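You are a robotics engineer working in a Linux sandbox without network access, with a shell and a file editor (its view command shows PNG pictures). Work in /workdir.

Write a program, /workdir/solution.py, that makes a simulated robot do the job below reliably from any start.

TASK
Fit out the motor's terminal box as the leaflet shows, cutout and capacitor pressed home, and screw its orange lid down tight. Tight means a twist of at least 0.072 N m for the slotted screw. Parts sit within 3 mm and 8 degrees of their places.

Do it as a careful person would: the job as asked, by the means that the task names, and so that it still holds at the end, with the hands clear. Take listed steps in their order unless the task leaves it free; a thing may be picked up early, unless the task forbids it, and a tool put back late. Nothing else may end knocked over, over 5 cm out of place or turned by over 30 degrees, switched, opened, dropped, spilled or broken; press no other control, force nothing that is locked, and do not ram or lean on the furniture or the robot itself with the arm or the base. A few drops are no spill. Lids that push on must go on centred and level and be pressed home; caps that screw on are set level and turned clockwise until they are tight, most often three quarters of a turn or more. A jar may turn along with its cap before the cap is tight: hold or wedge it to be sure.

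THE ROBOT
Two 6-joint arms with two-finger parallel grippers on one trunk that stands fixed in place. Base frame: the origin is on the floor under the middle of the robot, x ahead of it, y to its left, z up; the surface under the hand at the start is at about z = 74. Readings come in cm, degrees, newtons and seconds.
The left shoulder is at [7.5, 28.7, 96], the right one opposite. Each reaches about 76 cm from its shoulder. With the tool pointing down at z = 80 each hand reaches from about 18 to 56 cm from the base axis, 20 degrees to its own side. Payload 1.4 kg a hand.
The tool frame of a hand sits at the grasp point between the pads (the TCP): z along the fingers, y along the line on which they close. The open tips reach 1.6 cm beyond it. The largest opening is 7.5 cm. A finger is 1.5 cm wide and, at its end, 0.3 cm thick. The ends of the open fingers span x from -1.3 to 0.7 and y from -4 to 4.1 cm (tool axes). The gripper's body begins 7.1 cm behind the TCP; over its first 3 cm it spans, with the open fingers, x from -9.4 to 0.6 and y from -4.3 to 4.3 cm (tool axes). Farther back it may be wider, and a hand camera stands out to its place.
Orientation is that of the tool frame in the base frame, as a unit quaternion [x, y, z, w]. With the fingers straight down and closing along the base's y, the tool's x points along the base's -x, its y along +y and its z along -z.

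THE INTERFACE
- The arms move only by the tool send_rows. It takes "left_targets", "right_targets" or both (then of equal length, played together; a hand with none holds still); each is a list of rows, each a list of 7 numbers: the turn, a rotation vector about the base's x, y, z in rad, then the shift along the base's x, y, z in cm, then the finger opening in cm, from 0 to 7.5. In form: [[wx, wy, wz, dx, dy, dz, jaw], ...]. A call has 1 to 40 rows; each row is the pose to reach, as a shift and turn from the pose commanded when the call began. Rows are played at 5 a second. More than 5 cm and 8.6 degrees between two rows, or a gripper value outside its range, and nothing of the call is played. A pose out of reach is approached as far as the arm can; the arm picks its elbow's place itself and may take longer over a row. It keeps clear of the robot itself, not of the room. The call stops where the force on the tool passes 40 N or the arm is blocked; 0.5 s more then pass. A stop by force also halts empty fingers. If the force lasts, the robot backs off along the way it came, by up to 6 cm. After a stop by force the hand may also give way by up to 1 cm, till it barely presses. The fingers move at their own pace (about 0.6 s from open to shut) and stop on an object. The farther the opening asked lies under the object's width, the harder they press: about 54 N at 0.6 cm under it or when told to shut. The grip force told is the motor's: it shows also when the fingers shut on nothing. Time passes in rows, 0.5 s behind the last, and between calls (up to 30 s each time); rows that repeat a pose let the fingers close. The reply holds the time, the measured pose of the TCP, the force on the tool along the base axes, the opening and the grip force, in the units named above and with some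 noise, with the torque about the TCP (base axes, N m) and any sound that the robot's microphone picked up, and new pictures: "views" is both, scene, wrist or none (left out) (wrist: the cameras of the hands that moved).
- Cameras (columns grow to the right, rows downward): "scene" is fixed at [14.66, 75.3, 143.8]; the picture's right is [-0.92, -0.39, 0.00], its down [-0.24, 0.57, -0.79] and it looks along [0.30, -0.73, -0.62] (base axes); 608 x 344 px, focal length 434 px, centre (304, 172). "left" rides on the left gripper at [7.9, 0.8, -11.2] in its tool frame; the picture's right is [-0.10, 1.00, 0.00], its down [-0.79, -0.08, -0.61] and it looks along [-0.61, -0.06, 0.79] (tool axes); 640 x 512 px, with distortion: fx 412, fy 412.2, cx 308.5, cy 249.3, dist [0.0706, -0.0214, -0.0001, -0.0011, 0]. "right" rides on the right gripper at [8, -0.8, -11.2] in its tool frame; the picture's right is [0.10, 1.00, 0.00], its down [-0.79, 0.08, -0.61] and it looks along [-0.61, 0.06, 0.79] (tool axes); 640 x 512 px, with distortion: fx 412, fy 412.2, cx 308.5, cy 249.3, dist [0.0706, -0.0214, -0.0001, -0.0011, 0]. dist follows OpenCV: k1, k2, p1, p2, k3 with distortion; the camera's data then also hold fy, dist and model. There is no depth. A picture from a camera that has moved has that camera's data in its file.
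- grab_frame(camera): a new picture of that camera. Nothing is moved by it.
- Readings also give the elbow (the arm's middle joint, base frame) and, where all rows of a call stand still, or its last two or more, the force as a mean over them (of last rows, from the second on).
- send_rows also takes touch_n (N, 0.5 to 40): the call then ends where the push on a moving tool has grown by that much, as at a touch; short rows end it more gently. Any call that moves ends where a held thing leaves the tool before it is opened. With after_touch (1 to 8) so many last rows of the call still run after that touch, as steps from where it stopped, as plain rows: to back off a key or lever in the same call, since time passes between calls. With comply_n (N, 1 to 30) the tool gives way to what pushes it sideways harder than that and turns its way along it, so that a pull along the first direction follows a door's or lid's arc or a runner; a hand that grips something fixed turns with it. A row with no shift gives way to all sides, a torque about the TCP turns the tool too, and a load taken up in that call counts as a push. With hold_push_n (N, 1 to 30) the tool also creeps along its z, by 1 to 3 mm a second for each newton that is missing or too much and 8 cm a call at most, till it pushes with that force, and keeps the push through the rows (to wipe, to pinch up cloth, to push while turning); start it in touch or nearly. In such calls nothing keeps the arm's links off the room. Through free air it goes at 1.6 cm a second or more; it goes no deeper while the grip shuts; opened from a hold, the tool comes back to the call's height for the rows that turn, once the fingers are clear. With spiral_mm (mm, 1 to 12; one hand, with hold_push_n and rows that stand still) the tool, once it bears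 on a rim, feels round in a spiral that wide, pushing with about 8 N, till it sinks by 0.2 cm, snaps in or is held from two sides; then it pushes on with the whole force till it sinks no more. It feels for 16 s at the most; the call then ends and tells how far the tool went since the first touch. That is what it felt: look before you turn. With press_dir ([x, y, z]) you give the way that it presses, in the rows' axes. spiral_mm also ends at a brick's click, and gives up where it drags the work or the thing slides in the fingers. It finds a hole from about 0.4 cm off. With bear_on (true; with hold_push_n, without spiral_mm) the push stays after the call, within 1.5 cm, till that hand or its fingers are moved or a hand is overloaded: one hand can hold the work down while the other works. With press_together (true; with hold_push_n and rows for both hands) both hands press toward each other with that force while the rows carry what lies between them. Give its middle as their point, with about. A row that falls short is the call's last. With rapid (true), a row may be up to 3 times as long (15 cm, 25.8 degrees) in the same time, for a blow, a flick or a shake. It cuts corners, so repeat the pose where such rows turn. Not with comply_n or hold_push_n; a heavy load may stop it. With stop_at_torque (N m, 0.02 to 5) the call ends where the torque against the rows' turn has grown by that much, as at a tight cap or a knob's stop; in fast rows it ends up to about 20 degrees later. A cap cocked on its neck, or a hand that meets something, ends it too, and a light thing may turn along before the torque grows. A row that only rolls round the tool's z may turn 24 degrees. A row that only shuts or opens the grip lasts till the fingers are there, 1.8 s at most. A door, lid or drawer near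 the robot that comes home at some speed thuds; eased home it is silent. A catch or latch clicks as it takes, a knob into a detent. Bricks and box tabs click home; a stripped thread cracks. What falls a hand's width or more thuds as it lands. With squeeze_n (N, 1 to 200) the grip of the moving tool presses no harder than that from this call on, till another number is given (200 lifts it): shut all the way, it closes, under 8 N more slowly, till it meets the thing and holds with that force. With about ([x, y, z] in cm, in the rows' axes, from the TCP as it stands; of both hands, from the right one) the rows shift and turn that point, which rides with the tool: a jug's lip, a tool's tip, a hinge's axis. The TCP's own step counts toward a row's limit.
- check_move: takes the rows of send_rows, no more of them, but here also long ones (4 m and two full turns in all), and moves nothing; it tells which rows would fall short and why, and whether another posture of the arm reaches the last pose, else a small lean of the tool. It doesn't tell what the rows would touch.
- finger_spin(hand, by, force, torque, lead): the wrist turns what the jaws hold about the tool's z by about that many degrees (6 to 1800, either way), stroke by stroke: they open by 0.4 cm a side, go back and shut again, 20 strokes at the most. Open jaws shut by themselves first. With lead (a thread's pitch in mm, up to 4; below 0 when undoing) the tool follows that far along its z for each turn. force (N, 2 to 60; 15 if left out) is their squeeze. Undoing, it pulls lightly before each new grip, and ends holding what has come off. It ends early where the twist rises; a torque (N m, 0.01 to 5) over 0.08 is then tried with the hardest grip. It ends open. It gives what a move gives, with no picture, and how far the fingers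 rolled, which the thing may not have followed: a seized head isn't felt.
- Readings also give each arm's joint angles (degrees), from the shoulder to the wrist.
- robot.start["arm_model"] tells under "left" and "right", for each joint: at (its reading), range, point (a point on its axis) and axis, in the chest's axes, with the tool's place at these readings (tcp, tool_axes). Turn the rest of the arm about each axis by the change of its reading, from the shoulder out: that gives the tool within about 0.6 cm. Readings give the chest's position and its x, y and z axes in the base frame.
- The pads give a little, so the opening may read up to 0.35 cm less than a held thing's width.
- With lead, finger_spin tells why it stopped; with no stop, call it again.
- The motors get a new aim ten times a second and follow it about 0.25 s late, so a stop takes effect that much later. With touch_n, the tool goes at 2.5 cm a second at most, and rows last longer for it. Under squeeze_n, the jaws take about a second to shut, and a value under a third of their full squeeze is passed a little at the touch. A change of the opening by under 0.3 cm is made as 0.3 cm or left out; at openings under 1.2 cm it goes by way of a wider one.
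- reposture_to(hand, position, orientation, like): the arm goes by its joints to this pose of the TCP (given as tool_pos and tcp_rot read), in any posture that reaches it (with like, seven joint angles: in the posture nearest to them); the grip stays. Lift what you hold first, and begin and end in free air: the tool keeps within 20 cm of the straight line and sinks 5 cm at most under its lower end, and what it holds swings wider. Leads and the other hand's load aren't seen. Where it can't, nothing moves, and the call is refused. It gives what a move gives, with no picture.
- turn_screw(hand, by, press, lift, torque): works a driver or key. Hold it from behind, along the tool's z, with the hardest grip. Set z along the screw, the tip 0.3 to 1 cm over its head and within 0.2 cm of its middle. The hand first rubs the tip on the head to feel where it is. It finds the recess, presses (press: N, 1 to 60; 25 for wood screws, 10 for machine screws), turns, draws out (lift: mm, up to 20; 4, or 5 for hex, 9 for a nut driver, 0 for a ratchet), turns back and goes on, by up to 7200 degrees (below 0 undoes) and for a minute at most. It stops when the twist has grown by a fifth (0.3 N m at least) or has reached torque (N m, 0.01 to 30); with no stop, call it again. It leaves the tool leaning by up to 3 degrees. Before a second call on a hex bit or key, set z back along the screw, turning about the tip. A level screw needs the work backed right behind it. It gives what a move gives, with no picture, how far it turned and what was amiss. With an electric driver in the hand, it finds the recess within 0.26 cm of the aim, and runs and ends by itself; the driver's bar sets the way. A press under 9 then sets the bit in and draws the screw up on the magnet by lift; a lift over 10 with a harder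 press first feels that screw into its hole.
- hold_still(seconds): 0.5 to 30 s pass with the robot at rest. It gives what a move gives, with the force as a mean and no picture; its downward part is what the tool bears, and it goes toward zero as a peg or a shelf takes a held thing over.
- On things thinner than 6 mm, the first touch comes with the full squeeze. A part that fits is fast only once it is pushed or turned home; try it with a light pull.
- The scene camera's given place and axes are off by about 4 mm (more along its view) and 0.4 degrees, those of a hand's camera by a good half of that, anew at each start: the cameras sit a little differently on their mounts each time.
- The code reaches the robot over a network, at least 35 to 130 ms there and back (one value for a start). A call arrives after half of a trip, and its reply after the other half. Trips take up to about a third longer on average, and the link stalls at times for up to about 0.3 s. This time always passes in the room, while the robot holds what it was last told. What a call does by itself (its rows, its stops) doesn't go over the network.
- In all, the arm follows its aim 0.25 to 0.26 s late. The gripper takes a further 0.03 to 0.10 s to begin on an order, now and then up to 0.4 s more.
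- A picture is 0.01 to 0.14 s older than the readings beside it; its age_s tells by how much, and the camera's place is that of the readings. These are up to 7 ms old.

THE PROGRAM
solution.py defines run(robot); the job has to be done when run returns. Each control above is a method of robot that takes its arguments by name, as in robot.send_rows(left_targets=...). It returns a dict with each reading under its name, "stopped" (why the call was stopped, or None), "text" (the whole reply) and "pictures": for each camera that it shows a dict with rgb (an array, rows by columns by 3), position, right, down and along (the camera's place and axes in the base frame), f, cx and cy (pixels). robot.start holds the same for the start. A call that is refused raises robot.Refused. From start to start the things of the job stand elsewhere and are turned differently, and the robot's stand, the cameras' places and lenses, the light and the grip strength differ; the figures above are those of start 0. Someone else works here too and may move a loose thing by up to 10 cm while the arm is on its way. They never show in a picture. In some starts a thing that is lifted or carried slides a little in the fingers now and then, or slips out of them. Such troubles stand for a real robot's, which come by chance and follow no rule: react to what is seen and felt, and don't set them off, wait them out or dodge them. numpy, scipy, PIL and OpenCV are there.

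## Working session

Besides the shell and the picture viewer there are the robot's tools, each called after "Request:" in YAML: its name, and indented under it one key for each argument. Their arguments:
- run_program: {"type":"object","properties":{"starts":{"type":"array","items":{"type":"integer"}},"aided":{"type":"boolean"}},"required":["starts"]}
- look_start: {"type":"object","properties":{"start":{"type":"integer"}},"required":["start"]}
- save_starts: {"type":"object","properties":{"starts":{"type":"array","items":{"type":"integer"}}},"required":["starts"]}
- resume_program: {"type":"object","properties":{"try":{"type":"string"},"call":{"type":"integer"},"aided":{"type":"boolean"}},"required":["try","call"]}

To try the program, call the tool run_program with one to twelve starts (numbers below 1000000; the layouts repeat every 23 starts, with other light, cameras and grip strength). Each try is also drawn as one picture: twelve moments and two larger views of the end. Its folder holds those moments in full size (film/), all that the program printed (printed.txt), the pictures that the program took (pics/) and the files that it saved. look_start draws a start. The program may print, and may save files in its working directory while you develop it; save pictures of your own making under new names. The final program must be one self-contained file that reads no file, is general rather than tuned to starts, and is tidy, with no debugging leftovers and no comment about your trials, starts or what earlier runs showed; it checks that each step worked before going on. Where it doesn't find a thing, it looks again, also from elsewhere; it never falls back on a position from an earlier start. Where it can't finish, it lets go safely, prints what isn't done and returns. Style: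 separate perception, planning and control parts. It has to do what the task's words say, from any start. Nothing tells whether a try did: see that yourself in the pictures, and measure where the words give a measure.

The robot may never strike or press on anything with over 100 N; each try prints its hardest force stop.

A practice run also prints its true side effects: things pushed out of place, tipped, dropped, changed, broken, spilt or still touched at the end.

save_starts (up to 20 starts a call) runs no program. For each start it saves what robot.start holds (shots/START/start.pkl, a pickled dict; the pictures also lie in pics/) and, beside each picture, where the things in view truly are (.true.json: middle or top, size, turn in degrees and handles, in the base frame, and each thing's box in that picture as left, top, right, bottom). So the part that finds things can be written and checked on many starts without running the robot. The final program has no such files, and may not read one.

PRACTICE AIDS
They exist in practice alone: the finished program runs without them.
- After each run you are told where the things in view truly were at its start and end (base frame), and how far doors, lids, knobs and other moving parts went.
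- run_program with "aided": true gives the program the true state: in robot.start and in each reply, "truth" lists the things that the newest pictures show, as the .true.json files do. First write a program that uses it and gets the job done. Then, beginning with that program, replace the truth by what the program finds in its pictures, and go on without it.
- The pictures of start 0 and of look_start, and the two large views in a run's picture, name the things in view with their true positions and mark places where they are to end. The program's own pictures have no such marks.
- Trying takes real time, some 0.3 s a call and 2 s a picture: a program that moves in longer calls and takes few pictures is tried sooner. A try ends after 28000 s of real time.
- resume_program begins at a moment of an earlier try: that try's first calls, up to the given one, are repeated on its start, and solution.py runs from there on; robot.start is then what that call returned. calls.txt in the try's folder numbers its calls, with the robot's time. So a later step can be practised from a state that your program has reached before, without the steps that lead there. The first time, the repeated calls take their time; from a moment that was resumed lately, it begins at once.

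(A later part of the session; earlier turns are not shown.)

Request:
run_program:
  starts: [197,198,199,200,201,202,203,204,205,206,207,208]
  aided: true

```text
start 197: the program ran to its end; ended at 3462 s after 1628 calls; force stops 0; side effects: none; picture: runs/091_start197/film.png
truly, at the start (base frame, cm): terminal block middle [60.3, 14.0, 74.7], turned -160.0 degrees; cable grommet middle [30.5, 30.4, 74.9], turned 29.0 degrees; hooded box lid middle [54.1, -28.2, 75.7], turned 4.0 degrees; thermal cutout middle [40.6, 1.2, 74.9], turned -88.0 degrees; run capacitor middle [50.4, 22.9, 75.5], turned -164.0 degrees; slotted screw middle [61.9, -18.5, 74.4], turned -46.0 degrees; slotted screw middle [36.7, -17.9, 74.3], turned 152.0 degrees; slotted screw middle [35.7, 4.5, 74.4], turned -69.0 degrees; slotted screw middle [35.4, -2.0, 74.3], turned -178.0 degrees; open pump motor middle [50.5, -0.9, 81.3], turned -90.0 degrees; flat screwdriver middle [60.0, 23.2, 85.3], turned -86.0 degrees
truly, at the end (base frame, cm): cable grommet middle [50.4, -6.3, 87.6], turned 90.0 degrees; hooded box lid middle [50.5, 0.0, 89.9], turned 89.0 degrees; slotted screw middle [54.8, 5.5, 88.5], turned 110.0 degrees; slotted screw middle [46.2, -5.5, 88.5], turned -141.0 degrees; slotted screw middle [54.8, -5.5, 88.5], turned -89.0 degrees; slotted screw middle [46.2, 5.5, 88.5], turned -164.0 degrees; blue wound pole middle [40.1, -45.0, 76.8], turned 0.0 degrees; yellow wound pole middle [40.1, -52.0, 76.8], turned 0.0 degrees; red wound pole middle [40.1, -59.0, 76.8], turned 0.0 degrees; blue wound pole middle [47.1, -45.0, 76.8], turned 0.0 degrees; yellow wound pole middle [47.1, -52.0, 76.8], turned 0.0 degrees; red wound pole middle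 [47.1, -59.0, 76.8], turned 0.0 degrees; cross screwdriver middle [57.7, -45.5, 84.8], turned -107.0 degrees
0:129 1:253 2:347 3:427 4:485 5:565 6:686 7:885 8:1043 9:1277 10:1680 11:2416 12:2801 13:3450 cpu 287
10 ['439:fingertips meet the lid before the s', '531:fingers did not close on the screw a', '616:fingers did not close on the screw a', '653:fingertips meet the lid before the s', '819:ht hand): the held thing left the to', '837:ht hand): the held thing left the to', '1163:t hand): the held thing left the too', '1191:t hand): the held thing left the too']

start 198: the program ran to its end; ended at 2877 s after 1298 calls; force stops 0; side effects: none; picture: runs/091_start198/film.png
truly, at the start (base frame, cm): terminal block middle [39.1, -17.1, 74.7], turned -164.0 degrees; cable grommet middle [49.1, -1.3, 74.9], turned 93.0 degrees; hooded box lid middle [32.3, -64.1, 75.7], turned 88.0 degrees; thermal cutout middle [32.2, -11.6, 74.9], turned -178.0 degrees; run capacitor middle [58.9, -9.7, 75.5], turned -83.0 degrees; slotted screw middle [44.0, -11.1, 74.4], turned 70.0 degrees; slotted screw middle [47.1, -42.2, 74.4], turned 73.0 degrees; slotted screw middle [33.1, -24.1, 74.4], turned -21.0 degrees; slotted screw middle [30.4, -21.4, 74.3], turned 102.0 degrees; open pump motor middle [42.1, -29.3, 81.3], turned -135.0 degrees; cross screwdriver middle [15.7, -65.9, 84.8], turned -152.0 degrees; flat screwdriver middle [65.9, -18.9, 85.3], turned -131.0 degrees; blue wound pole middle [8.6, -58.1, 76.8], turned -45.0 degrees; blue wound pole middle [3.6, -53.1, 76.8], turned -45.0 degrees; leaflet middle [65.8, -49.8, 87.3], turned -117.0 degrees
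truly, at the end (base frame, cm): terminal block middle [42.3, -24.9, 87.1], turned 45.0 degrees; cable grommet middle [38.3, -33.0, 87.6], turned 45.0 degrees; hooded box lid middle [42.8, -28.6, 89.9], turned -135.0 degrees; slotted screw middle [49.7, -27.8, 88.5], turned -133.0 degrees; slotted screw middle [41.9, -35.5, 88.5], turned -112.0 degrees; cross screwdriver middle [15.7, -65.9, 84.8], turned -152.0 degrees; blue wound pole middle [3.6, -53.1, 76.8], turned -45.0 degrees; yellow wound pole middle [3.6, -63.0, 76.8], turned -45.0 degrees; yellow wound pole middle [-1.3, -58.1, 76.8], turned -45.0 degrees; open pump motor middle [42.2, -29.3, 81.3], turned -135.0 degrees; red wound pole middle [-1.3, -68.0, 76.8], turned -45.0 degrees; insulating disc middle [8.8, -72.5, 74.9], turned -135.0 degrees; red wound pole middle [-6.3, -63.0, 76.8], turned -45.0 degrees
0:124 1:250 2:323 3:458 4:513 5:590 6:665 7:772 8:881 9:1007 10:1416 11:1868 12:2345 13:2870 cpu 247
5 ['450:fingers did not close on the screw a', '659:ht hand): the held thing left the to', '685:ht hand): the held thing left the to', '1047:ped in row 15 (right hand): the held', '1260:rew is not yet tight on the lid']

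start 199: the program ran to its end; ended at 3607 s after 1801 calls; force stops 0; side effects: none; picture: runs/091_start199/film.png
truly, at the start (base frame, cm): terminal block middle [38.5, 4.1, 74.7], turned -163.0 degrees; cable grommet middle [36.3, -21.7, 74.9], turned -35.0 degrees; hooded box lid middle [48.7, -30.4, 75.7], turned 70.0 degrees; thermal cutout middle [45.4, 31.3, 74.9], turned 167.0 degrees; run capacitor middle [48.4, 23.8, 75.5], turned 89.0 degrees; slotted screw middle [38.6, 17.3, 74.4], turned 5.0 degrees; slotted screw middle [39.5, -3.4, 74.3], turned 166.0 degrees; slotted screw middle [37.8, -8.3, 74.3], turned 160.0 degrees; slotted screw middle [29.9, -2.8, 74.3], turned 136.0 degrees; open pump motor middle [50.5, -0.9, 81.3], turned -90.0 degrees; flat screwdriver middle [60.0, 23.2, 85.3], turned -86.0 degrees; blue wound pole middle [40.1, -45.0, 76.8], turned 0.0 degrees; blue wound pole middle [47.1, -45.0, 76.8], turned 0.0 degrees; cross screwdriver middle [57.7, -45.5, 84.8], turned -107.0 degrees
truly, at the end (base frame, cm): hooded box lid middle [50.6, 0.0, 89.9], turned -90.0 degrees; slotted screw middle [46.2, -5.5, 88.5], turned -170.0 degrees; slotted screw middle [46.2, 5.5, 88.5], turned -166.0 degrees; slotted screw middle [54.8, -5.5, 88.5], turned -88.0 degrees; blue wound pole middle [40.1, -45.0, 76.8], turned 0.0 degrees; yellow wound pole middle [40.1, -52.0, 76.8], turned 0.0 degrees; red wound pole middle [40.1, -59.0, 76.8], turned 0.0 degrees; blue wound pole middle [47.1, -45.0, 76.8], turned 0.0 degrees; yellow wound pole middle [47.1, -52.0, 76.8], turned 0.0 degrees; red wound pole middle [47.1, -59.0, 76.8], turned 0.0 degrees; cross screwdriver middle [57.7, -45.5, 84.8], turned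 -107.0 degrees
0:129 1:193 2:280 3:414 4:473 5:558 6:646 7:746 8:827 9:1023 10:1410 11:2129 12:2887 13:3596 cpu 264
23 ['504:t hand): the held thing left the too', '1023:t hand): the held thing left the too', '1172:t hand): the held thing left the too', '1180:t hand): the held thing left the too', '1206:t hand): the held thing left the too', '1216:t hand): the held thing left the too', '1226:t hand): the held thing left the too', '1237:t hand): the held thing left the too']

start 200: the program ran to its end; ended at 2739 s after 1264 calls; force stops 0; side effects: none; picture: runs/091_start200/film.png
truly, at the start (base frame, cm): terminal block middle [20.3, -25.3, 74.7], turned 113.0 degrees; cable grommet middle [39.2, -14.9, 74.9], turned 176.0 degrees; hooded box lid middle [32.2, -55.4, 75.7], turned 156.0 degrees; thermal cutout middle [45.6, 3.0, 74.9], turned -172.0 degrees; run capacitor middle [47.1, -8.2, 75.5], turned 140.0 degrees; slotted screw middle [48.3, -43.4, 74.4], turned 15.0 degrees; slotted screw middle [45.9, -40.5, 74.3], turned 84.0 degrees; slotted screw middle [26.9, -46.3, 74.3], turned 164.0 degrees; slotted screw middle [27.2, -18.2, 74.3], turned -10.0 degrees; open pump motor middle [42.1, -29.3, 81.3], turned -135.0 degrees; cross screwdriver middle [15.7, -65.9, 84.8], turned -152.0 degrees; blue wound pole middle [8.6, -58.1, 76.8], turned -45.0 degrees; yellow wound pole middle [-1.3, -58.1, 76.8], turned -45.0 degrees; yellow wound pole middle [3.6, -63.0, 76.8], turned -45.0 degrees
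truly, at the end (base frame, cm): hooded box lid middle [42.8, -28.7, 89.9], turned -135.0 degrees; cross screwdriver middle [15.7, -65.9, 84.8], turned -152.0 degrees; blue wound pole middle [8.6, -58.1, 76.8], turned -45.0 degrees; yellow wound pole middle [3.6, -63.0, 76.8], turned -45.0 degrees; open pump motor middle [42.2, -29.3, 81.3], turned -134.0 degrees; yellow wound pole middle [-1.3, -58.1, 76.8], turned -45.0 degrees; insulating disc middle [8.8, -72.5, 74.9], turned -135.0 degrees; red wound pole middle [-1.3, -68.0, 76.8], turned -45.0 degrees; red wound pole middle [-6.3, -63.0, 76.8], turned -45.0 degrees
0:154 1:236 2:308 3:378 4:423 5:500 6:629 7:706 8:804 9:931 10:1393 11:1820 12:2300 13:2732 cpu 189
7 ['634:ht hand): the held thing left the to', '653:ht hand): the held thing left the to', '674:ht hand): the held thing left the to', '684:ht hand): the held thing left the to', '694:ht hand): the held thing left the to', '704:ht hand): the held thing left the to', '1075:ht hand): the held thing left the to']

start 201: the program ran to its end; ended at 3588 s after 1736 calls; force stops 0; side effects: none; picture: runs/091_start201/film.png
truly, at the start (base frame, cm): terminal block middle [31.7, 24.0, 74.7], turned -136.0 degrees; cable grommet middle [50.3, 28.9, 74.9], turned 2.0 degrees; hooded box lid middle [66.9, -28.7, 75.7], turned 102.0 degrees; thermal cutout middle [59.2, 31.1, 74.9], turned -147.0 degrees; run capacitor middle [43.8, 25.1, 75.5], turned -155.0 degrees; slotted screw middle [30.3, -16.9, 74.4], turned -95.0 degrees; slotted screw middle [41.0, 11.1, 74.4], turned 87.0 degrees; slotted screw middle [37.0, -22.4, 74.3], turned 58.0 degrees; slotted screw middle [40.1, -33.2, 74.4], turned 179.0 degrees;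 open pump motor middle [50.5, -0.9, 81.3], turned -90.0 degrees; flat screwdriver middle [60.0, 23.2, 85.3], turned -86.0 degrees
truly, at the end (base frame, cm): cable grommet middle [50.5, -6.2, 87.6], turned -90.0 degrees; hooded box lid middle [50.5, 0.0, 89.9], turned 90.0 degrees; slotted screw middle [46.2, 5.5, 88.5], turned 107.0 degrees; slotted screw middle [46.2, -5.5, 88.5], turned 164.0 degrees; blue wound pole middle [40.1, -45.0, 76.8], turned 0.0 degrees; yellow wound pole middle [40.1, -52.0, 76.8], turned 0.0 degrees; red wound pole middle [40.1, -59.0, 76.8], turned 0.0 degrees; blue wound pole middle [47.1, -45.0, 76.8], turned 0.0 degrees; yellow wound pole middle [47.1, -52.0, 76.8], turned 0.0 degrees; red wound pole middle [47.1, -59.0, 76.8], turned 0.0 degrees; cross screwdriver middle [57.7, -45.5, 84.8], turned -107.0 degrees
0:123 1:188 2:474 3:600 4:705 5:813 6:941 7:1108 8:1214 9:1332 10:1771 11:2443 12:2884 13:3576 cpu 280
5 ['176:thermal cutout does not go in', '418:lid is not in the fingers as it shou', '573:fingertips meet the lid before the s', '886:ht hand): the held thing left the to', '1365:t hand): the held thing left the too']

start 202: the program ran to its end; ended at 2762 s after 1230 calls; force stops 0; side effects: none; picture: runs/091_start202/film.png
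truly, at the start (base frame, cm): terminal block middle [57.9, 21.3, 74.7], turned -31.0 degrees; cable grommet middle [35.1, 32.0, 74.9], turned -118.0 degrees; hooded box lid middle [50.8, -0.2, 75.7], turned 178.0 degrees; thermal cutout middle [33.2, 42.8, 74.9], turned 54.0 degrees; run capacitor middle [40.8, 55.2, 75.5], turned -69.0 degrees; slotted screw middle [26.8, 9.2, 74.3], turned -85.0 degrees; slotted screw middle [32.6, 3.8, 74.4], turned 27.0 degrees; yellow wound pole middle [42.1, -27.0, 76.8], turned 0.0 degrees; red wound pole middle [42.1, -34.0, 76.8], turned 0.0 degrees; yellow wound pole middle [35.1, -27.0, 76.8], turned 0.0 degrees; red wound pole middle [35.1, -34.0, 76.8], turned 0.0 degrees; blue wound pole middle [42.1, -20.0, 76.8], turned 0.0 degrees; blue wound pole middle [35.1, -20.0, 76.8], turned 0.0 degrees; cross screwdriver middle [52.7, -20.5, 84.8], turned -107.0 degrees; insulating disc middle [52.5, -30.0, 74.9], turned -90.0 degrees; open pump motor middle [45.5, 24.1, 81.3], turned -90.0 degrees
truly, at the end (base frame, cm): cable grommet middle [45.5, 18.8, 87.6], turned -90.0 degrees; hooded box lid middle [45.6, 25.0, 89.9], turned 90.0 degrees; slotted screw middle [49.9, 19.5, 88.5], turned -171.0 degrees; slotted screw middle [49.9, 30.5, 88.5], turned 146.0 degrees; red wound pole middle [35.1, -34.0, 76.8], turned 0.0 degrees; slot wedge middle [34.5, -65.0, 77.1], turned 0.0 degrees; flat screwdriver middle [55.0, 48.2, 85.3], turned -86.0 degrees; yellow wound pole middle [35.1, -27.0, 76.8], turned 0.0 degrees; red wound pole middle [42.1, -34.0, 76.8], turned 0.0 degrees; slot wedge middle [39.5, -65.0, 77.1], turned 0.0 degrees; open pump motor middle [45.6, 24.1, 81.3], turned -90.0 degrees; yellow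 wound pole middle [42.1, -27.0, 76.8], turned 0.0 degrees; blue wound pole middle [35.1, -20.0, 76.8], turned 0.0 degrees
0:138 1:201 2:252 3:328 4:386 5:476 6:590 7:810 8:928 9:1089 10:1482 11:1928 12:2313 13:2748 cpu 199
2 ['240:lid is no longer where it was', '394:screw is not in its place']

start 203: the program ran to its end; ended at 4077 s after 1992 calls; force stops 0; side effects: none; picture: runs/091_start203/film.png
truly, at the start (base frame, cm): terminal block middle [35.1, 8.3, 74.7], turned -117.0 degrees; cable grommet middle [44.3, -4.2, 74.9], turned 113.0 degrees; hooded box lid middle [65.3, -17.5, 75.7], turned 114.0 degrees; thermal cutout middle [46.1, 40.3, 74.9], turned -82.0 degrees; run capacitor middle [52.9, 31.8, 75.5], turned 31.0 degrees; slotted screw middle [38.4, -9.7, 74.3], turned -114.0 degrees; slotted screw middle [44.1, 13.1, 74.3], turned 154.0 degrees; yellow wound pole middle [45.1, -47.0, 76.8], turned 0.0 degrees; blue wound pole middle [45.1, -40.0, 76.8], turned 0.0 degrees; red wound pole middle [45.1, -54.0, 76.8], turned 0.0 degrees; yellow wound pole middle [52.1, -47.0, 76.8], turned 0.0 degrees; blue wound pole middle [52.1, -40.0, 76.8], turned 0.0 degrees; red wound pole middle [52.1, -54.0, 76.8], turned 0.0 degrees; cross screwdriver middle [62.7, -40.5, 84.8], turned -107.0 degrees
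truly, at the end (base frame, cm): hooded box lid middle [56.7, 5.8, 89.9], turned 102.0 degrees; slotted screw middle [53.7, -0.5, 88.5], turned 174.0 degrees; slotted screw middle [62.1, 1.3, 88.5], turned -155.0 degrees; slotted screw middle [51.3, 10.2, 88.5], turned -169.0 degrees; yellow wound pole middle [45.1, -47.0, 76.8], turned 0.0 degrees; red wound pole middle [45.1, -54.0, 76.8], turned 0.0 degrees; blue wound pole middle [45.1, -40.0, 76.8], turned 0.0 degrees; yellow wound pole middle [52.1, -47.0, 76.8], turned 0.0 degrees; red wound pole middle [52.1, -54.0, 76.8], turned 0.0 degrees; blue wound pole middle [52.1, -40.0, 76.8], turned 0.0 degrees
0:129 1:193 2:258 3:340 4:420 5:569 6:687 7:767 8:904 9:1110 10:1540 11:2214 12:2686 13:4067 cpu 297
22 ['261:lid is not in the fingers as it shou', '469:fingertips meet the lid before the s', '585:fingertips meet the lid before the s', '608:fingers did not close on the screw a', '1242:t hand): the held thing left the too', "1304:rew's head cannot be gripped", "1359:rew's head cannot be gripped", '1395:ht hand): the held thing left the to']

start 204: the program ran to its end; ended at 3346 s after 1542 calls; force stops 0; side effects: none; picture: runs/091_start204/film.png
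truly, at the start (base frame, cm): terminal block middle [39.7, 13.0, 74.7], turned -81.0 degrees; cable grommet middle [59.8, -4.4, 74.9], turned 73.0 degrees; hooded box lid middle [57.8, -26.1, 75.7], turned -112.0 degrees; thermal cutout middle [40.0, 21.8, 74.9], turned 87.0 degrees; run capacitor middle [36.2, 32.7, 75.5], turned 91.0 degrees; slotted screw middle [38.6, -5.2, 74.3], turned -112.0 degrees; slotted screw middle [35.5, 16.4, 74.3], turned 128.0 degrees; slotted screw middle [52.9, -15.9, 74.4], turned -14.0 degrees; slotted screw middle [33.1, -4.2, 74.4], turned 161.0 degrees; blue wound pole middle [40.1, -40.0, 76.8], turned 0.0 degrees; blue wound pole middle [47.1, -40.0, 76.8], turned 0.0 degrees; cross screwdriver middle [57.7, -40.5, 84.8], turned -107.0 degrees; yellow wound pole middle [40.1, -47.0, 76.8], turned 0.0 degrees; yellow wound pole middle [47.1, -47.0, 76.8], turned 0.0 degrees; red wound pole middle [47.1, -54.0, 76.8], turned 0.0 degrees; insulating disc middle [57.5, -50.0, 74.9], turned -90.0 degrees
truly, at the end (base frame, cm): cable grommet middle [50.6, -1.2, 87.6], turned -90.0 degrees; hooded box lid middle [50.5, 5.0, 89.9], turned -91.0 degrees; slotted screw middle [46.2, 10.5, 88.5], turned 61.0 degrees; slotted screw middle [54.8, 10.5, 88.5], turned -175.0 degrees; slotted screw middle [46.3, -0.5, 88.5], turned -79.0 degrees; yellow wound pole middle [40.1, -47.0, 76.8], turned 0.0 degrees; red wound pole middle [40.1, -54.0, 76.8], turned 0.0 degrees; blue wound pole middle [40.1, -40.0, 76.8], turned 0.0 degrees; yellow wound pole middle [47.1, -47.0, 76.8], turned 0.0 degrees; red wound pole middle [47.1, -54.0, 76.8], turned 0.0 degrees; blue wound pole middle [47.1, -40.0, 76.8], turned 0.0 degrees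; cross screwdriver middle [57.7, -40.5, 84.8], turned -107.0 degrees
0:125 1:204 2:294 3:358 4:474 5:606 6:822 7:900 8:1034 9:1197 10:1591 11:2250 12:2648 13:3334 cpu 250
4 ['396:fingertips meet the lid before the s', '580:fingers did not close on the screw a', '993:t hand): the held thing left the too', '1513:ht hand): the held thing left the to']

start 205: the program ran to its end; ended at 3797 s after 1761 calls; force stops 0; side effects: none; picture: runs/091_start205/film.png
truly, at the start (base frame, cm): terminal block middle [35.3, -4.7, 74.7], turned 57.0 degrees; cable grommet middle [60.9, -0.5, 74.9], turned -66.0 degrees; hooded box lid middle [53.5, -24.4, 75.7], turned 87.0 degrees; thermal cutout middle [44.0, 25.9, 74.9], turned -80.0 degrees; run capacitor middle [36.7, 2.8, 75.5], turned -24.0 degrees; slotted screw middle [50.6, 20.2, 74.3], turned 167.0 degrees; slotted screw middle [48.7, -13.8, 74.4], turned 91.0 degrees; slotted screw middle [35.9, -10.8, 74.3], turned 177.0 degrees; slotted screw middle [52.6, -9.1, 74.4], turned 43.0 degrees; open pump motor middle [50.5, 4.1, 81.3], turned -90.0 degrees; blue wound pole middle [40.1, -40.0, 76.8], turned 0.0 degrees; blue wound pole middle [47.1, -40.0, 76.8], turned 0.0 degrees; cross screwdriver middle [57.7, -40.5, 84.8], turned -107.0 degrees; yellow wound pole middle [40.1, -47.0, 76.8], turned 0.0 degrees; flat screwdriver middle [60.0, 28.2, 85.3], turned -86.0 degrees; yellow wound pole middle [47.1, -47.0, 76.8], turned 0.0 degrees
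truly, at the end (base frame, cm): hooded box lid middle [50.5, 5.0, 89.9], turned -91.0 degrees; slotted screw middle [46.2, 10.5, 88.5], turned -167.0 degrees; slotted screw middle [46.2, -0.5, 88.5], turned -71.0 degrees; slotted screw middle [54.8, -0.5, 88.5], turned -172.0 degrees; slotted screw middle [54.8, 10.5, 88.5], turned 83.0 degrees; yellow wound pole middle [40.1, -47.0, 76.8], turned 0.0 degrees; blue wound pole middle [40.1, -40.0, 76.8], turned 0.0 degrees; red wound pole middle [40.1, -54.0, 76.8], turned 0.0 degrees; yellow wound pole middle [47.1, -47.0, 76.8], turned 0.0 degrees; blue wound pole middle [47.1, -40.0, 76.8], turned 0.0 degrees; red wound pole middle [47.1, -54.0, 76.8], turned 0.0 degrees; cross screwdriver middle [57.7, -40.5, 84.8], turned -107.0 degrees
0:150 1:212 2:295 3:354 4:480 5:609 6:687 7:902 8:1240 9:1530 10:1945 11:2696 12:3070 13:3787 cpu 314
10 ['387:fingers do not get around the screw', '546:fingertips meet the lid before the s', '605:fingertips meet the lid before the s', '705:t hand): the held thing left the too', '746:fingers did not close on the screw a', '922:ht hand): the held thing left the to', '1253:t hand): the held thing left the too', '1263:t hand): the held thing left the too']

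start 206: the program ran to its end; ended at 2793 s after 1276 calls; force stops 0; side effects: none; picture: runs/091_start206/film.png
truly, at the start (base frame, cm): terminal block middle [43.9, -11.1, 74.7], turned -20.0 degrees; cable grommet middle [53.3, -11.6, 74.9], turned 101.0 degrees; hooded box lid middle [28.4, -50.5, 75.7], turned 144.0 degrees; thermal cutout middle [36.7, -26.1, 74.9], turned -82.0 degrees; run capacitor middle [59.0, -4.7, 75.5], turned -169.0 degrees; slotted screw middle [38.2, -58.8, 74.4], turned 141.0 degrees; slotted screw middle [24.7, -27.0, 74.3], turned 79.0 degrees; slotted screw middle [28.6, -38.2, 74.3], turned -151.0 degrees; slotted screw middle [46.5, -46.6, 74.4], turned 169.0 degrees; open pump motor middle [42.1, -36.3, 81.3], turned -135.0 degrees; blue wound pole middle [8.6, -65.1, 76.8], turned -45.0 degrees; leaflet middle [68.2, -45.1, 87.3], turned -136.0 degrees; flat screwdriver middle [65.9, -26.0, 85.3], turned -131.0 degrees
truly, at the end (base frame, cm): terminal block middle [42.1, -31.9, 87.1], turned -135.0 degrees; cable grommet middle [38.4, -40.0, 87.6], turned 45.0 degrees; hooded box lid middle [42.7, -35.6, 89.9], turned -135.0 degrees; thermal cutout middle [38.7, -35.5, 87.5], turned 45.0 degrees; slotted screw middle [41.9, -42.6, 88.5], turned -142.0 degrees; cross screwdriver middle [15.7, -73.0, 84.8], turned -152.0 degrees; blue wound pole middle [3.6, -60.2, 76.8], turned -45.0 degrees; blue wound pole middle [8.6, -65.1, 76.8], turned -45.0 degrees; open pump motor middle [42.1, -36.3, 81.3], turned -135.0 degrees; yellow wound pole middle [-1.3, -65.1, 76.8], turned -45.0 degrees; yellow wound pole middle [3.6, -70.1, 76.8], turned -45.0 degrees
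0:156 1:239 2:325 3:390 4:457 5:516 6:639 7:751 8:923 9:1106 10:1502 11:1933 12:2350 13:2787 cpu 241
4 ['336:fingers did not close on the screw a', '373:ht hand): the held thing left the to', '722:ht hand): the held thing left the to', '732:ht hand): the held thing left the to']

start 207: the program ran to its end; ended at 3237 s after 1524 calls; force stops 0; side effects: none; picture: runs/091_start207/film.png
truly, at the start (base frame, cm): terminal block middle [41.1, 12.1, 74.7], turned 88.0 degrees; cable grommet middle [29.9, 19.4, 74.9], turned -162.0 degrees; hooded box lid middle [60.3, -17.2, 75.7], turned 174.0 degrees; thermal cutout middle [40.2, 34.3, 74.8], turned -170.0 degrees; run capacitor middle [31.5, 6.4, 75.5], turned 4.0 degrees; slotted screw middle [30.9, 28.5, 74.4], turned 167.0 degrees; slotted screw middle [38.1, -1.2, 74.4], turned -68.0 degrees; slotted screw middle [32.9, -10.1, 74.3], turned 148.0 degrees; slotted screw middle [37.0, -14.5, 74.3], turned 166.0 degrees; open pump motor middle [50.5, 9.1, 81.3], turned -90.0 degrees; blue wound pole middle [40.1, -35.0, 76.8], turned 0.0 degrees; blue wound pole middle [47.1, -35.0, 76.8], turned 0.0 degrees; cross screwdriver middle [57.7, -35.5, 84.8], turned -107.0 degrees; yellow wound pole middle [40.1, -42.0, 76.8], turned 0.0 degrees; yellow wound pole middle [47.1, -42.0, 76.8], turned 0.0 degrees; red wound pole middle [40.1, -49.0, 76.8], turned 0.0 degrees
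truly, at the end (base frame, cm): hooded box lid middle [50.5, 10.0, 89.9], turned -91.0 degrees; slotted screw middle [54.8, 15.5, 88.5], turned 91.0 degrees; slotted screw middle [46.2, 15.5, 88.5], turned -174.0 degrees; slotted screw middle [46.2, 4.5, 88.5], turned 178.0 degrees; red wound pole middle [40.1, -49.0, 76.8], turned 0.0 degrees; yellow wound pole middle [40.1, -42.0, 76.8], turned 0.0 degrees; blue wound pole middle [40.1, -35.0, 76.8], turned 0.0 degrees; red wound pole middle [47.1, -49.0, 76.8], turned 0.0 degrees; yellow wound pole middle [47.1, -42.0, 76.8], turned 0.0 degrees; blue wound pole middle [47.1, -35.0, 76.8], turned 0.0 degrees; cross screwdriver middle [57.7, -35.5, 84.8], turned -107.0 degrees
0:122 1:266 2:388 3:482 4:534 5:662 6:786 7:893 8:1008 9:1150 10:1580 11:2186 12:2552 13:3225 cpu 237
0 []

start 208: the program ran to its end; ended at 3212 s after 1507 calls; force stops 0; side effects: none; picture: runs/091_start208/film.png
truly, at the start (base frame, cm): terminal block middle [44.2, 11.0, 74.7], turned 164.0 degrees; cable grommet middle [33.9, 17.0, 74.9], turned -128.0 degrees; hooded box lid middle [55.5, -29.0, 75.7], turned -15.0 degrees; thermal cutout middle [41.8, 15.8, 74.9], turned 120.0 degrees; run capacitor middle [54.6, 12.2, 75.5], turned 17.0 degrees; slotted screw middle [40.0, -4.2, 74.3], turned 103.0 degrees; slotted screw middle [34.6, 3.1, 74.3], turned 158.0 degrees; slotted screw middle [30.1, -29.0, 74.4], turned 37.0 degrees; slotted screw middle [30.6, -12.5, 74.3], turned -106.0 degrees; open pump motor middle [50.5, -5.9, 81.3], turned -90.0 degrees; flat screwdriver middle [60.0, 18.2, 85.3], turned -86.0 degrees
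truly, at the end (base frame, cm): hooded box lid middle [50.5, -5.0, 89.9], turned 90.0 degrees; slotted screw middle [54.8, -10.5, 88.5], turned -103.0 degrees; slotted screw middle [46.2, -10.5, 88.5], turned -57.0 degrees; slotted screw middle [54.8, 0.5, 88.5], turned 142.0 degrees; slotted screw middle [46.2, 0.5, 88.5], turned -178.0 degrees; blue wound pole middle [40.1, -50.0, 76.8], turned 0.0 degrees; yellow wound pole middle [40.1, -57.0, 76.8], turned 0.0 degrees; red wound pole middle [40.1, -64.0, 76.8], turned 0.0 degrees; blue wound pole middle [47.1, -50.0, 76.8], turned 0.0 degrees; yellow wound pole middle [47.1, -57.0, 76.8], turned 0.0 degrees; cross screwdriver middle [57.7, -50.5, 84.8], turned -107.0 degrees; red wound pole middle [47.1, -64.0, 76.8], turned 0.0 degrees
0:135 1:203 2:328 3:458 4:566 5:633 6:707 7:852 8:936 9:1038 10:1399 11:2180 12:2584 13:3204 cpu 193
2 ['432:fingertips meet the lid before the s', '1469:ht hand): the held thing left the to']
```

```bash
cd /workdir; python tools/turns.py 091; cat tools/turns.py
```

```text
197 -1-1: -20/-19>-51 D31 | -1+1: -45/-45>-74 D29 | +1-1: 18/18>1 D17 | +1+1: -145/-145>-160 D15
198 -1-1: -118/-118>-167 D49 | -1+1: -139/-139>-153 D14 | +1-1: 45/45>23 D22 | +1+1: 22/22>2 D20
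199 -1-1: -56/-56>-80 D24 | -1+1: -77/-77>-76 D359 | +1-1: 17/17>2 D15 | +1+1: 179/179>-180 D359
200 -1-1: 33/33>7 D26 | -1+1: -102/-102>-115 D13 | +1-1: 16/17>-1 D17 | +1+1: 48/48>39 D9
201 -1-1: -102/-103>-106 D4 | -1+1: -151/-151>-163 D12 | +1-1: 16/16>2 D14 | +1+1: -166/-166>172 D22
202 -1-1: -56/-56>-73 D17 | -1+1: 97/97>84 D13 | +1-1: -59/-59>-81 D22 | +1+1: -105/-105>-124 D19
203 -1-1: -103/-103>-108 D5 | -1+1: -67/-67>-91 D24 | +1-1: -68/-68>-77 D9 | +1+1: -160/-160>-175 D15
204 -1-1: 24/24>11 D13 | -1+1: 160/160>151 D9 | +1-1: -16/-16>-49 D33 | +1+1: -75/-75>-85 D10
205 -1-1: 21/21>19 D2 | -1+1: -59/-59>-77 D18 | +1-1: -75/-76>-82 D7 | +1+1: 174/174>173 D1
206 -1-1: 47/47>35 D12 | -1+1: -140/-140>-156 D16 | +1-1: 6/3>-7 D13 | +1+1: -119/-119>-124 D5
207 -1-1: -66/-66>-92 D26 | -1+1: -66/-66>-84 D18 | +1-1: -66/-68>-81 D15 | +1+1: -177/-178>-179 D2
208 -1-1: 35/35>33 D2 | -1+1: -76/-77>-88 D12 | +1-1: 16/16>-13 D29 | +1+1: -104/-104>-128 D24
import re,sys,glob,ast,numpy as np
for run in sys.argv[1:]:
  for p in sorted(glob.glob(f'/workdir/runs/{run}_*/log.txt')):
    t=open(p).read(); i=t.find('===== tighten')
    if i<0: continue
    hist={}
    for m in re.finditer(r'\((-?\d+\.\d), (-?\d+\.\d), (-?\d+\.\d), (\d+), (-?\d+)\.0\)',t[t.find('===== set screw 1'):]):
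        x,y,z,tilt,yaw=map(float,m.groups())
        if abs(abs(x)-4.3)<.3 and abs(abs(y)-5.5)<.3 and z<.45 and tilt==0: hist.setdefault((np.sign(x),np.sign(y)),[]).append((z,yaw))
    out=[]
    for k,h in sorted(hist.items()):
        st=[y for z,y in h if z==0.4]; en=[y for z,y in h if z==-0.1]
        if st and en: out.append(f'{int(k[0]):+d}{int(k[1]):+d}: {int(st[0])}/{int(st[-1])}>{int(en[-1])} D{int((st[0]-en[-1])%360)}')
    print(p.split('/')[-2][-3:],' | '.join(out))
```

```bash
cd /workdir; awk '/tighten the screw in hole 3/,0' runs/091_start203/log.txt | cut -c1-170 | head -120; grep -n "motor" runs/091_start203/log.txt | head -3
```

```text
[1276 t=2686] ===== tighten the screw in hole 3
[1276 t=2686] STROKES ('right', 50, -59)
 1285 hold [0.05 0.12 0.07] 0.78 0.780.12  -> (45, False, True) [(-0.1, -111), (0.4, -68), (-0.1, -179), (-0.1, -96)]
[1304 t=2749] TROUBLE a screw's head cannot be gripped
Trying again: a screw's head cannot be gripped.
[1306 t=2752] STROKES ('right', 50, -59)
 1312 hold [-0.01  0.11  0.09] 0.78 0.800.12  -> (45, False, True) [(-0.1, -111), (0.4, -115), (-0.1, -179), (-0.1, -96)]
 1320 hold [-0.04 -0.06  0.12] 0.72 0.750.12  -> (45, False, True) [(-0.1, -111), (0.4, -161), (-0.1, -179), (-0.1, -96)]
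 1326 hold [-0.02  0.13  0.18] 0.75 0.780.12  -> (45, False, True) [(-0.1, -111), (0.3, 151), (-0.1, -179), (-0.1, -96)]
 1332 hold [-0.04 -0.1   0.07] 0.75 0.810.12  -> (45, False, True) [(-0.1, -111), (0.3, 107), (-0.1, -179), (-0.1, -96)]
 1340 hold [-0.04  0.02  0.07] 0.78 0.800.12  -> (45, False, True) [(-0.1, -111), (0.3, 61), (-0.1, -179), (-0.1, -96)]
[1359 t=2865] TROUBLE a screw's head cannot be gripped
[1366 t=2877] seated [-0.63  0.34  0.39 -0.03 -0.09  0.01] [(-4.3, -5.5, -0.1, 0, -111.0), (4.3, -5.5, 0.3, 0, 18.0), (-4.2, 5.5, -0.1, 0, -95.0)]
[1366 t=2877] STROKES ('right', 50, -59)
 1375 hold [0.24 0.12 0.08] 0.7 0.800.12  -> (45, False, True) [(-0.1, -111), (0.3, 18), (-0.1, -179), (-0.1, -95)]
 1387 hold [-0.02  0.16  0.07] 0.75 0.810.12  -> (45, False, True) [(-0.1, -111), (0.3, -29), (-0.1, -179), (-0.1, -95)]
 1393 hold [0.02 0.04 0.14] 0.75 0.74  [1394 t=2936.4] stopped in row 3 (right hand): the held thing left the tool; the commanded pose is now the measured one
[1395 t=2937] TROUBLE stopped in row 3 (right hand): the held thing left the tool; the commanded pose is now the measured one
0.12  -> (0, False, False) [(-0.1, -111), (0.3, -74), (-0.1, -179), (-0.1, -95)]
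 1410 hold [-0.19  0.02  0.1 ] 0.7 0.760.075  -> (45, False, True) [(-0.1, -110), (0.3, 27), (-0.1, -178), (-0.1, -95)]
 1428 hold [-0.15  0.13  0.07] 0.75 0.780.12  -> (45, False, True) [(-0.1, -110), (0.3, -25), (-0.1, -178), (-0.1, -95)]
 1441 hold [-0.17  0.09  0.05] 0.72 0.760.12  -> (45, False, True) [(-0.1, -110), (0.3, -42), (-0.1, -179), (-0.1, -95)]
[1460 t=3066] TROUBLE a screw's head cannot be gripped
Trying again: a screw's head cannot be gripped.
[1462 t=3069] STROKES ('right', 50, -59)
 1468 hold [-0.01  0.14  0.05] 0.78 0.790.12  -> (45, False, True) [(-0.1, -110), (0.3, -81), (-0.1, -179), (-0.1, -95)]
 1478 hold [ 0.02 -0.05  0.09] 0.72 0.80  [1479 t=3102.4] stopped in row 3 (right hand): the held thing left the tool; the commanded pose is now the measured one
[1480 t=3103] TROUBLE stopped in row 3 (right hand): the held thing left the tool; the commanded pose is now the measured one
0.12  -> (0, False, False) [(-0.1, -110), (0.3, -127), (-0.1, -179), (-0.1, -95)]
  [1487 t=3112.1] stopped in row 1 (right hand): the held thing left the tool; the commanded pose is now the measured one
[1488 t=3113] TROUBLE stopped in row 1 (right hand): the held thing left the tool; the commanded pose is now the measured one
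[1495 t=3124] seated [-0.21  0.   -0.03 -0.1  -0.06  0.05] [(-4.3, -5.6, -0.1, 0, -110.0), (4.3, -5.5, 0.3, 0, 173.0), (-4.3, 5.5, -0.1, 0, -95.0)]
[1495 t=3124] STROKES ('right', 50, -59)
 1510 hold [-0.17  0.06  0.07] 0.75 0.830.12  -> (45, False, True) [(-0.1, -110), (0.3, 173), (-0.1, -178), (-0.1, -95)]
 1516 hold [-0.    0.09  0.04] 0.72 0.820.12  -> (45, False, True) [(-0.1, -110), (0.3, 140), (-0.1, -178), (-0.1, -95)]
 1522 hold [-0.15  0.01  0.06] 0.75 0.800.12  -> (45, False, True) [(-0.1, -110), (0.3, 102), (-0.1, -178), (-0.1, -95)]
 1528 hold [-0.02  0.02  0.07] 0.7 0.81  [1529 t=3201.2] stopped in row 9 (right hand): the held thing left the tool; the commanded pose is now the measured one
[1530 t=3202] TROUBLE stopped in row 9 (right hand): the held thing left the tool; the commanded pose is now the measured one
0.12  -> (0, False, False) [(-0.1, -110), (0.2, 61), (-0.1, -178), (-0.1, -94)]
[1564 t=3255] TROUBLE a screw's head cannot be gripped
Trying again: a screw's head cannot be gripped.
[1566 t=3258] STROKES ('right', 40, -54)
 1574 hold [-0.09  0.13  0.1 ] 0.78 0.790.12  -> (35, False, True) [(-0.1, -110), (0.2, -13), (-0.1, -178), (-0.1, -95)]
 1580 hold [-0.1  -0.01  0.05] 0.75 0.790.12  -> (35, False, True) [(-0.1, -110), (0.2, -43), (-0.1, -178), (-0.1, -95)]
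 1586 hold [-0.16 -0.07  0.07] 0.75 0.800.12  -> (35, False, True) [(-0.1, -110), (0.2, -71), (-0.1, -178), (-0.1, -95)]
 1591 hold [-0.13  0.01  0.05] 0.78 0.800.12  -> (35, False, True) [(-0.1, -110), (0.2, -71), (-0.1, -178), (-0.1, -95)]
 1596 hold [-0.11  0.02  0.07] 0.78 0.800.12  -> (35, False, True) [(-0.1, -110), (0.2, -71), (-0.1, -178), (-0.1, -95)]
 1601 hold [-0.11  0.05  0.09] 0.75 0.800.12  -> (35, False, True) [(-0.1, -110), (0.2, -71), (-0.1, -178), (-0.1, -95)]
 1606 hold [-0.17  0.03  0.02] 0.75 0.800.12  -> (35, False, True) [(-0.1, -110), (0.2, -71), (-0.1, -178), (-0.1, -95)]
 1611 hold [-0.07  0.13  0.08] 0.78 0.800.12  -> (35, False, True) [(-0.1, -110), (0.2, -71), (-0.1, -178), (-0.1, -95)]
 1617 hold [-0.19  0.09  0.07] 0.78 0.780.12  -> (35, False, True) [(-0.1, -110), (0.2, 77), (-0.1, -178), (-0.1, -94)]
 1622 hold [-0.18  0.2   0.07] 0.78 0.780.12  -> (35, False, True) [(-0.1, -110), (0.2, 77), (-0.1, -178), (-0.1, -94)]
 1628 hold [-0.1   0.13  0.09] 0.78 0.760.12  -> (35, False, True) [(-0.1, -110), (0.2, 16), (-0.1, -178), (-0.1, -94)]
 1636 hold [-0.01 -0.17  0.11] 0.78 0.680.12  -> (35, False, True) [(-0.1, -110), (0.1, -19), (-0.1, -178), (-0.1, -94)]
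 1644 hold [-0.15 -0.08  0.11] 0.72 0.740.12  -> (35, False, True) [(-0.1, -110), (0.1, -52), (-0.1, -178), (-0.1, -94)]
 1650 hold [-0.12  0.02  0.11] 0.75 0.740.12  -> (35, False, True) [(-0.1, -110), (0.1, -75), (-0.1, -178), (-0.1, -94)]
 1660 hold [ 0.24 -0.    0.13] 0.78 0.730.12  -> (35, False, True) [(-0.1, -110), (0.1, -111), (-0.1, -178), (-0.1, -94)]
 1668 hold [-0.09  0.16  0.09] 0.78 0.790.12  -> (35, False, True) [(-0.1, -110), (0.1, -146), (-0.1, -178), (-0.1, -94)]
 1674 hold [-0.07 -0.04  0.09] 0.75 0.750.12  -> (35, False, True) [(-0.1, -110), (0.1, 179), (-0.1, -178), (-0.1, -94)]
 1680 hold [-0.11  0.06  0.07] 0.75 0.760.12  -> (35, False, True) [(-0.1, -110), (0.1, 145), (-0.1, -178), (-0.1, -94)]
 1685 hold [-0.06  0.14  0.09] 0.78 0.760.12  -> (35, False, True) [(-0.1, -110), (0.1, 145), (-0.1, -178), (-0.1, -94)]
 1690 hold [-0.11  0.06  0.06] 0.78 0.760.12  -> (35, False, True) [(-0.1, -110), (0.1, 145), (-0.1, -178), (-0.1, -94)]
 1695 hold [-0.11  0.12  0.06] 0.78 0.760.12  -> (35, False, True) [(-0.1, -110), (0.1, 145), (-0.1, -178), (-0.1, -94)]
 1700 hold [-0.1  -0.01  0.07] 0.75 0.760.12  -> (35, False, True) [(-0.1, -110), (0.1, 145), (-0.1, -178), (-0.1, -94)]
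 1705 hold [-0.09  0.12  0.06] 0.78 0.760.12  -> (35, False, True) [(-0.1, -110), (0.1, 145), (-0.1, -178), (-0.1, -94)]
 1710 hold [-0.06  0.15  0.07] 0.78 0.760.12  -> (35, False, True) [(-0.1, -110), (0.1, 145), (-0.1, -178), (-0.1, -94)]
 1715 hold [-0.11  0.09  0.06] 0.78 0.760.12  -> (35, False, True) [(-0.1, -110), (0.1, 145), (-0.1, -178), (-0.1, -94)]
 1720 hold [-0.08  0.13  0.08] 0.75 0.760.12  -> (35, False, True) [(-0.1, -110), (0.1, 145), (-0.1, -178), (-0.1, -94)]
 1725 hold [-0.04  0.14  0.07] 0.78 0.760.12  -> (35, False, True) [(-0.1, -110), (0.1, 145), (-0.1, -178), (-0.1, -94)]
 1731 hold [-0.13  0.17  0.13] 0.78 0.750.12  -> (35, False, True) [(-0.1, -110), (0.0, 160), (-0.1, -177), (-0.1, -94)]
 1737 hold [-0.08  0.17  0.06] 0.78 0.770.12  -> (35, False, True) [(-0.1, -110), (0.0, 125), (-0.1, -177), (-0.1, -94)]
 1743 hold [-0.11 -0.03  0.09] 0.75 0.760.12  -> (35, False, True) [(-0.1, -110), (0.0, 90), (-0.1, -177), (-0.1, -94)]
 1751 hold [-0.07 -0.03  0.09] 0.78 0.680.12  -> (35, False, True) [(-0.1, -110), (0.0, 60), (-0.1, -177), (-0.1, -94)]
 1757 hold [-0.1   0.08  0.07] 0.78 0.720.12  -> (35, False, True) [(-0.1, -109), (0.0, 25), (-0.1, -177), (-0.1, -94)]
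 1763 hold [-0.09 -0.07  0.06] 0.75 0.700.12  -> (35, False, True) [(-0.1, -109), (0.0, -9), (-0.1, -177), (-0.1, -94)]
 1768 hold [-0.08  0.05  0.09] 0.75 0.700.12  -> (35, False, True) [(-0.1, -109), (0.0, -9), (-0.1, -177), (-0.1, -94)]
 1773 hold [-0.07  0.02  0.07] 0.78 0.700.12  -> (35, False, True) [(-0.1, -109), (0.0, -9), (-0.1, -177), (-0.1, -94)]
 1778 hold [-0.03  0.13  0.09] 0.78 0.700.12  -> (35, False, True) [(-0.1, -109), (0.0, -9), (-0.1, -177), (-0.1, -94)]
 1783 hold [-0.08  0.12  0.07] 0.78 0.700.12  -> (35, False, True) [(-0.1, -109), (0.0, -9), (-0.1, -177), (-0.1, -94)]
 1788 hold [-0.08 -0.06  0.07] 0.75 0.700.12  -> (35, False, True) [(-0.1, -109), (0.0, -9), (-0.1, -177), (-0.1, -94)]
 1793 hold [-0.07  0.03  0.09] 0.75 0.700.12  -> (35, False, True) [(-0.1, -109), (0.0, -9), (-0.1, -177), (-0.1, -94)]
 1798 hold [-0.08  0.07  0.15] 0.78 0.700.12  -> (35, False, True) [(-0.1, -109), (0.0, -9), (-0.1, -177), (-0.1, -94)]
 1803 hold [-0.09 -0.02  0.07] 0.75 0.700.12  -> (35, False, True) [(-0.1, -109), (0.0, -9), (-0.1, -177), (-0.1, -94)]
 1808 hold [-0.08  0.02  0.1 ] 0.75 0.700.12  -> (35, False, True) [(-0.1, -109), (0.0, -9), (-0.1, -177), (-0.1, -94)]
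 1813 hold [-0.06  0.02  0.09] 0.78 0.700.12  -> (35, False, True) [(-0.1, -109), (0.0, -9), (-0.1, -177), (-0.1, -94)]
 1818 hold [-0.08 -0.    0.1 ] 0.72 0.700.12  -> (35, False, True) [(-0.1, -109), (0.0, -9), (-0.1, -177), (-0.1, -94)]
 1823 hold [-0.06  0.06  0.09] 0.75 0.700.12  -> (35, False, True) [(-0.1, -109), (0.0, -9), (-0.1, -177), (-0.1, -94)]
 1828 hold [-0.04  0.05  0.09] 0.78 0.700.12  -> (35, False, True) [(-0.1, -109), (0.0, -9), (-0.1, -177), (-0.1, -94)]
 1833 hold [-0.09 -0.01  0.11] 0.75 0.70  [1834 t=3820.7] stopped in row 3 (right hand): the held thing left the tool; the commanded pose is now the measured one
[1835 t=3822] TROUBLE stopped in row 3 (right hand): the held thing left the tool; the commanded pose is now the measured one
0.12  -> (0, False, False) [(-0.1, -109), (0.0, -9), (-0.1, -177), (-0.1, -94)]
 1846 hold [-0.03 -0.07  0.09] 0.75 0.77  [1847 t=3839.2] stopped in row 3 (right hand): the held thing left the tool; the commanded pose is now the measured one
[1848 t=3840] TROUBLE stopped in row 3 (right hand): the held thing left the tool; the commanded pose is now the measured one
0.075  -> (0, False, False) [(-0.1, -109), (-0.1, -64), (-0.1, -177), (-0.1, -93)]
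 1859 hold [-0.06 -0.    0.11] 0.75 0.74  [1860 t=3858.0] stopped in row 4 (right hand): the held thing left the tool; the commanded pose is now the measured one
[1861 t=3859] TROUBLE stopped in row 4 (right hand): the held thing left the tool; the commanded pose is now the measured one
0.075  -> (0, False, False) [(-0.1, -109), (-0.1, -65), (-0.1, -176), (-0.1, -93)]
 1874 hold [-0.08 -0.    0.1 ] 0.7 0.74  [1875 t=3882.3] stopped in row 6 (right hand): the held thing left the tool; the commanded pose is now the measured one
[1876 t=3883] TROUBLE stopped in row 6 (right hand): the held thing left the tool; the commanded pose is now the measured one
0.075  -> (0, False, False) [(-0.1, -109), (-0.1, -54), (-0.1, -93)]
 1903 hold [-0.07 -0.14  0.14] 0.7 0.69  [1904 t=3930.6] stopped in row 6 (right hand): the held thing left the tool; the commanded pose is now the measured one
[1905 t=3931] TROUBLE stopped in row 6 (right hand): the held thing left the tool; the commanded pose is now the measured one
0.075  -> (0, False, False) [(-0.1, -109), (-0.1, -57), (-0.1, -93)]
 1913 hold [-0.05 -0.06  0.12] 0.7 0.72  [1914 t=3948.0] stopped in row 6 (right hand): the torque grew by the amount asked; the commanded pose is now the measured one
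[1915 t=3949] TROUBLE stopped in row 6 (right hand): the torque grew by the amount asked; the commanded pose is now the measured one
  [1916 t=3950.6] stopped in row 3 (right hand): the held thing left the tool; the commanded pose is now the measured one
[1917 t=3951] TROUBLE stopped in row 3 (right hand): the held thing left the tool; the commanded pose is now the measured one
0.075  -> (0, False, False) [(-0.1, -109), (-0.1, -56), (-0.1, -93)]
 1927 hold [ 0.01 -0.23  0.16] 0.7 0.68  [1928 t=3973.2] stopped in row 6 (right hand): the held thing left the tool; the commanded pose is now the measured one
[1929 t=3974] TROUBLE stopped in row 6 (right hand): the held thing left the tool; the commanded pose is now the measured one
0.075  -> (0, False, False) [(-0.1, -109), (-0.1, -61), (-0.1, -92)]
 1935 hold [-0.07 -0.08  0.09] 0.67 0.72  [1936 t=3985.1] stopped in row 3 (right hand): the held thing left the tool; the commanded pose is now the measured one
[1937 t=3986] TROUBLE stopped in row 3 (right hand): the held thing left the tool; the commanded pose is now the measured one
0.075  -> (0, False, False) [(-0.1, -109), (-0.1, -53), (-0.1, -92)]
 1954 hold [-0.09 -0.16  0.07] 0.64 0.73  [1955 t=4015.8] stopped in row 2 (right hand): the held thing left the tool; the commanded pose is now the measured one
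[1956 t=4016] TROUBLE stopped in row 2 (right hand): the held thing left the tool; the commanded pose is now the measured one
0.075  -> (0, False, False) [(-0.1, -109), (-0.1, -4), (-0.1, -92)]
 1962 hold [ 0.01 -0.06  0.19] 0.75 0.76  [1963 t=4028.8] stopped in row 7 (right hand): the torque grew by the amount asked; the commanded pose is now the measured one
[1964 t=4030] TROUBLE stopped in row 7 (right hand): the torque grew by the amount asked; the commanded pose is now the measured one
0.075  -> (25, True, True) [(-0.1, -108), (-0.1, -44), (-0.1, -92)]
```

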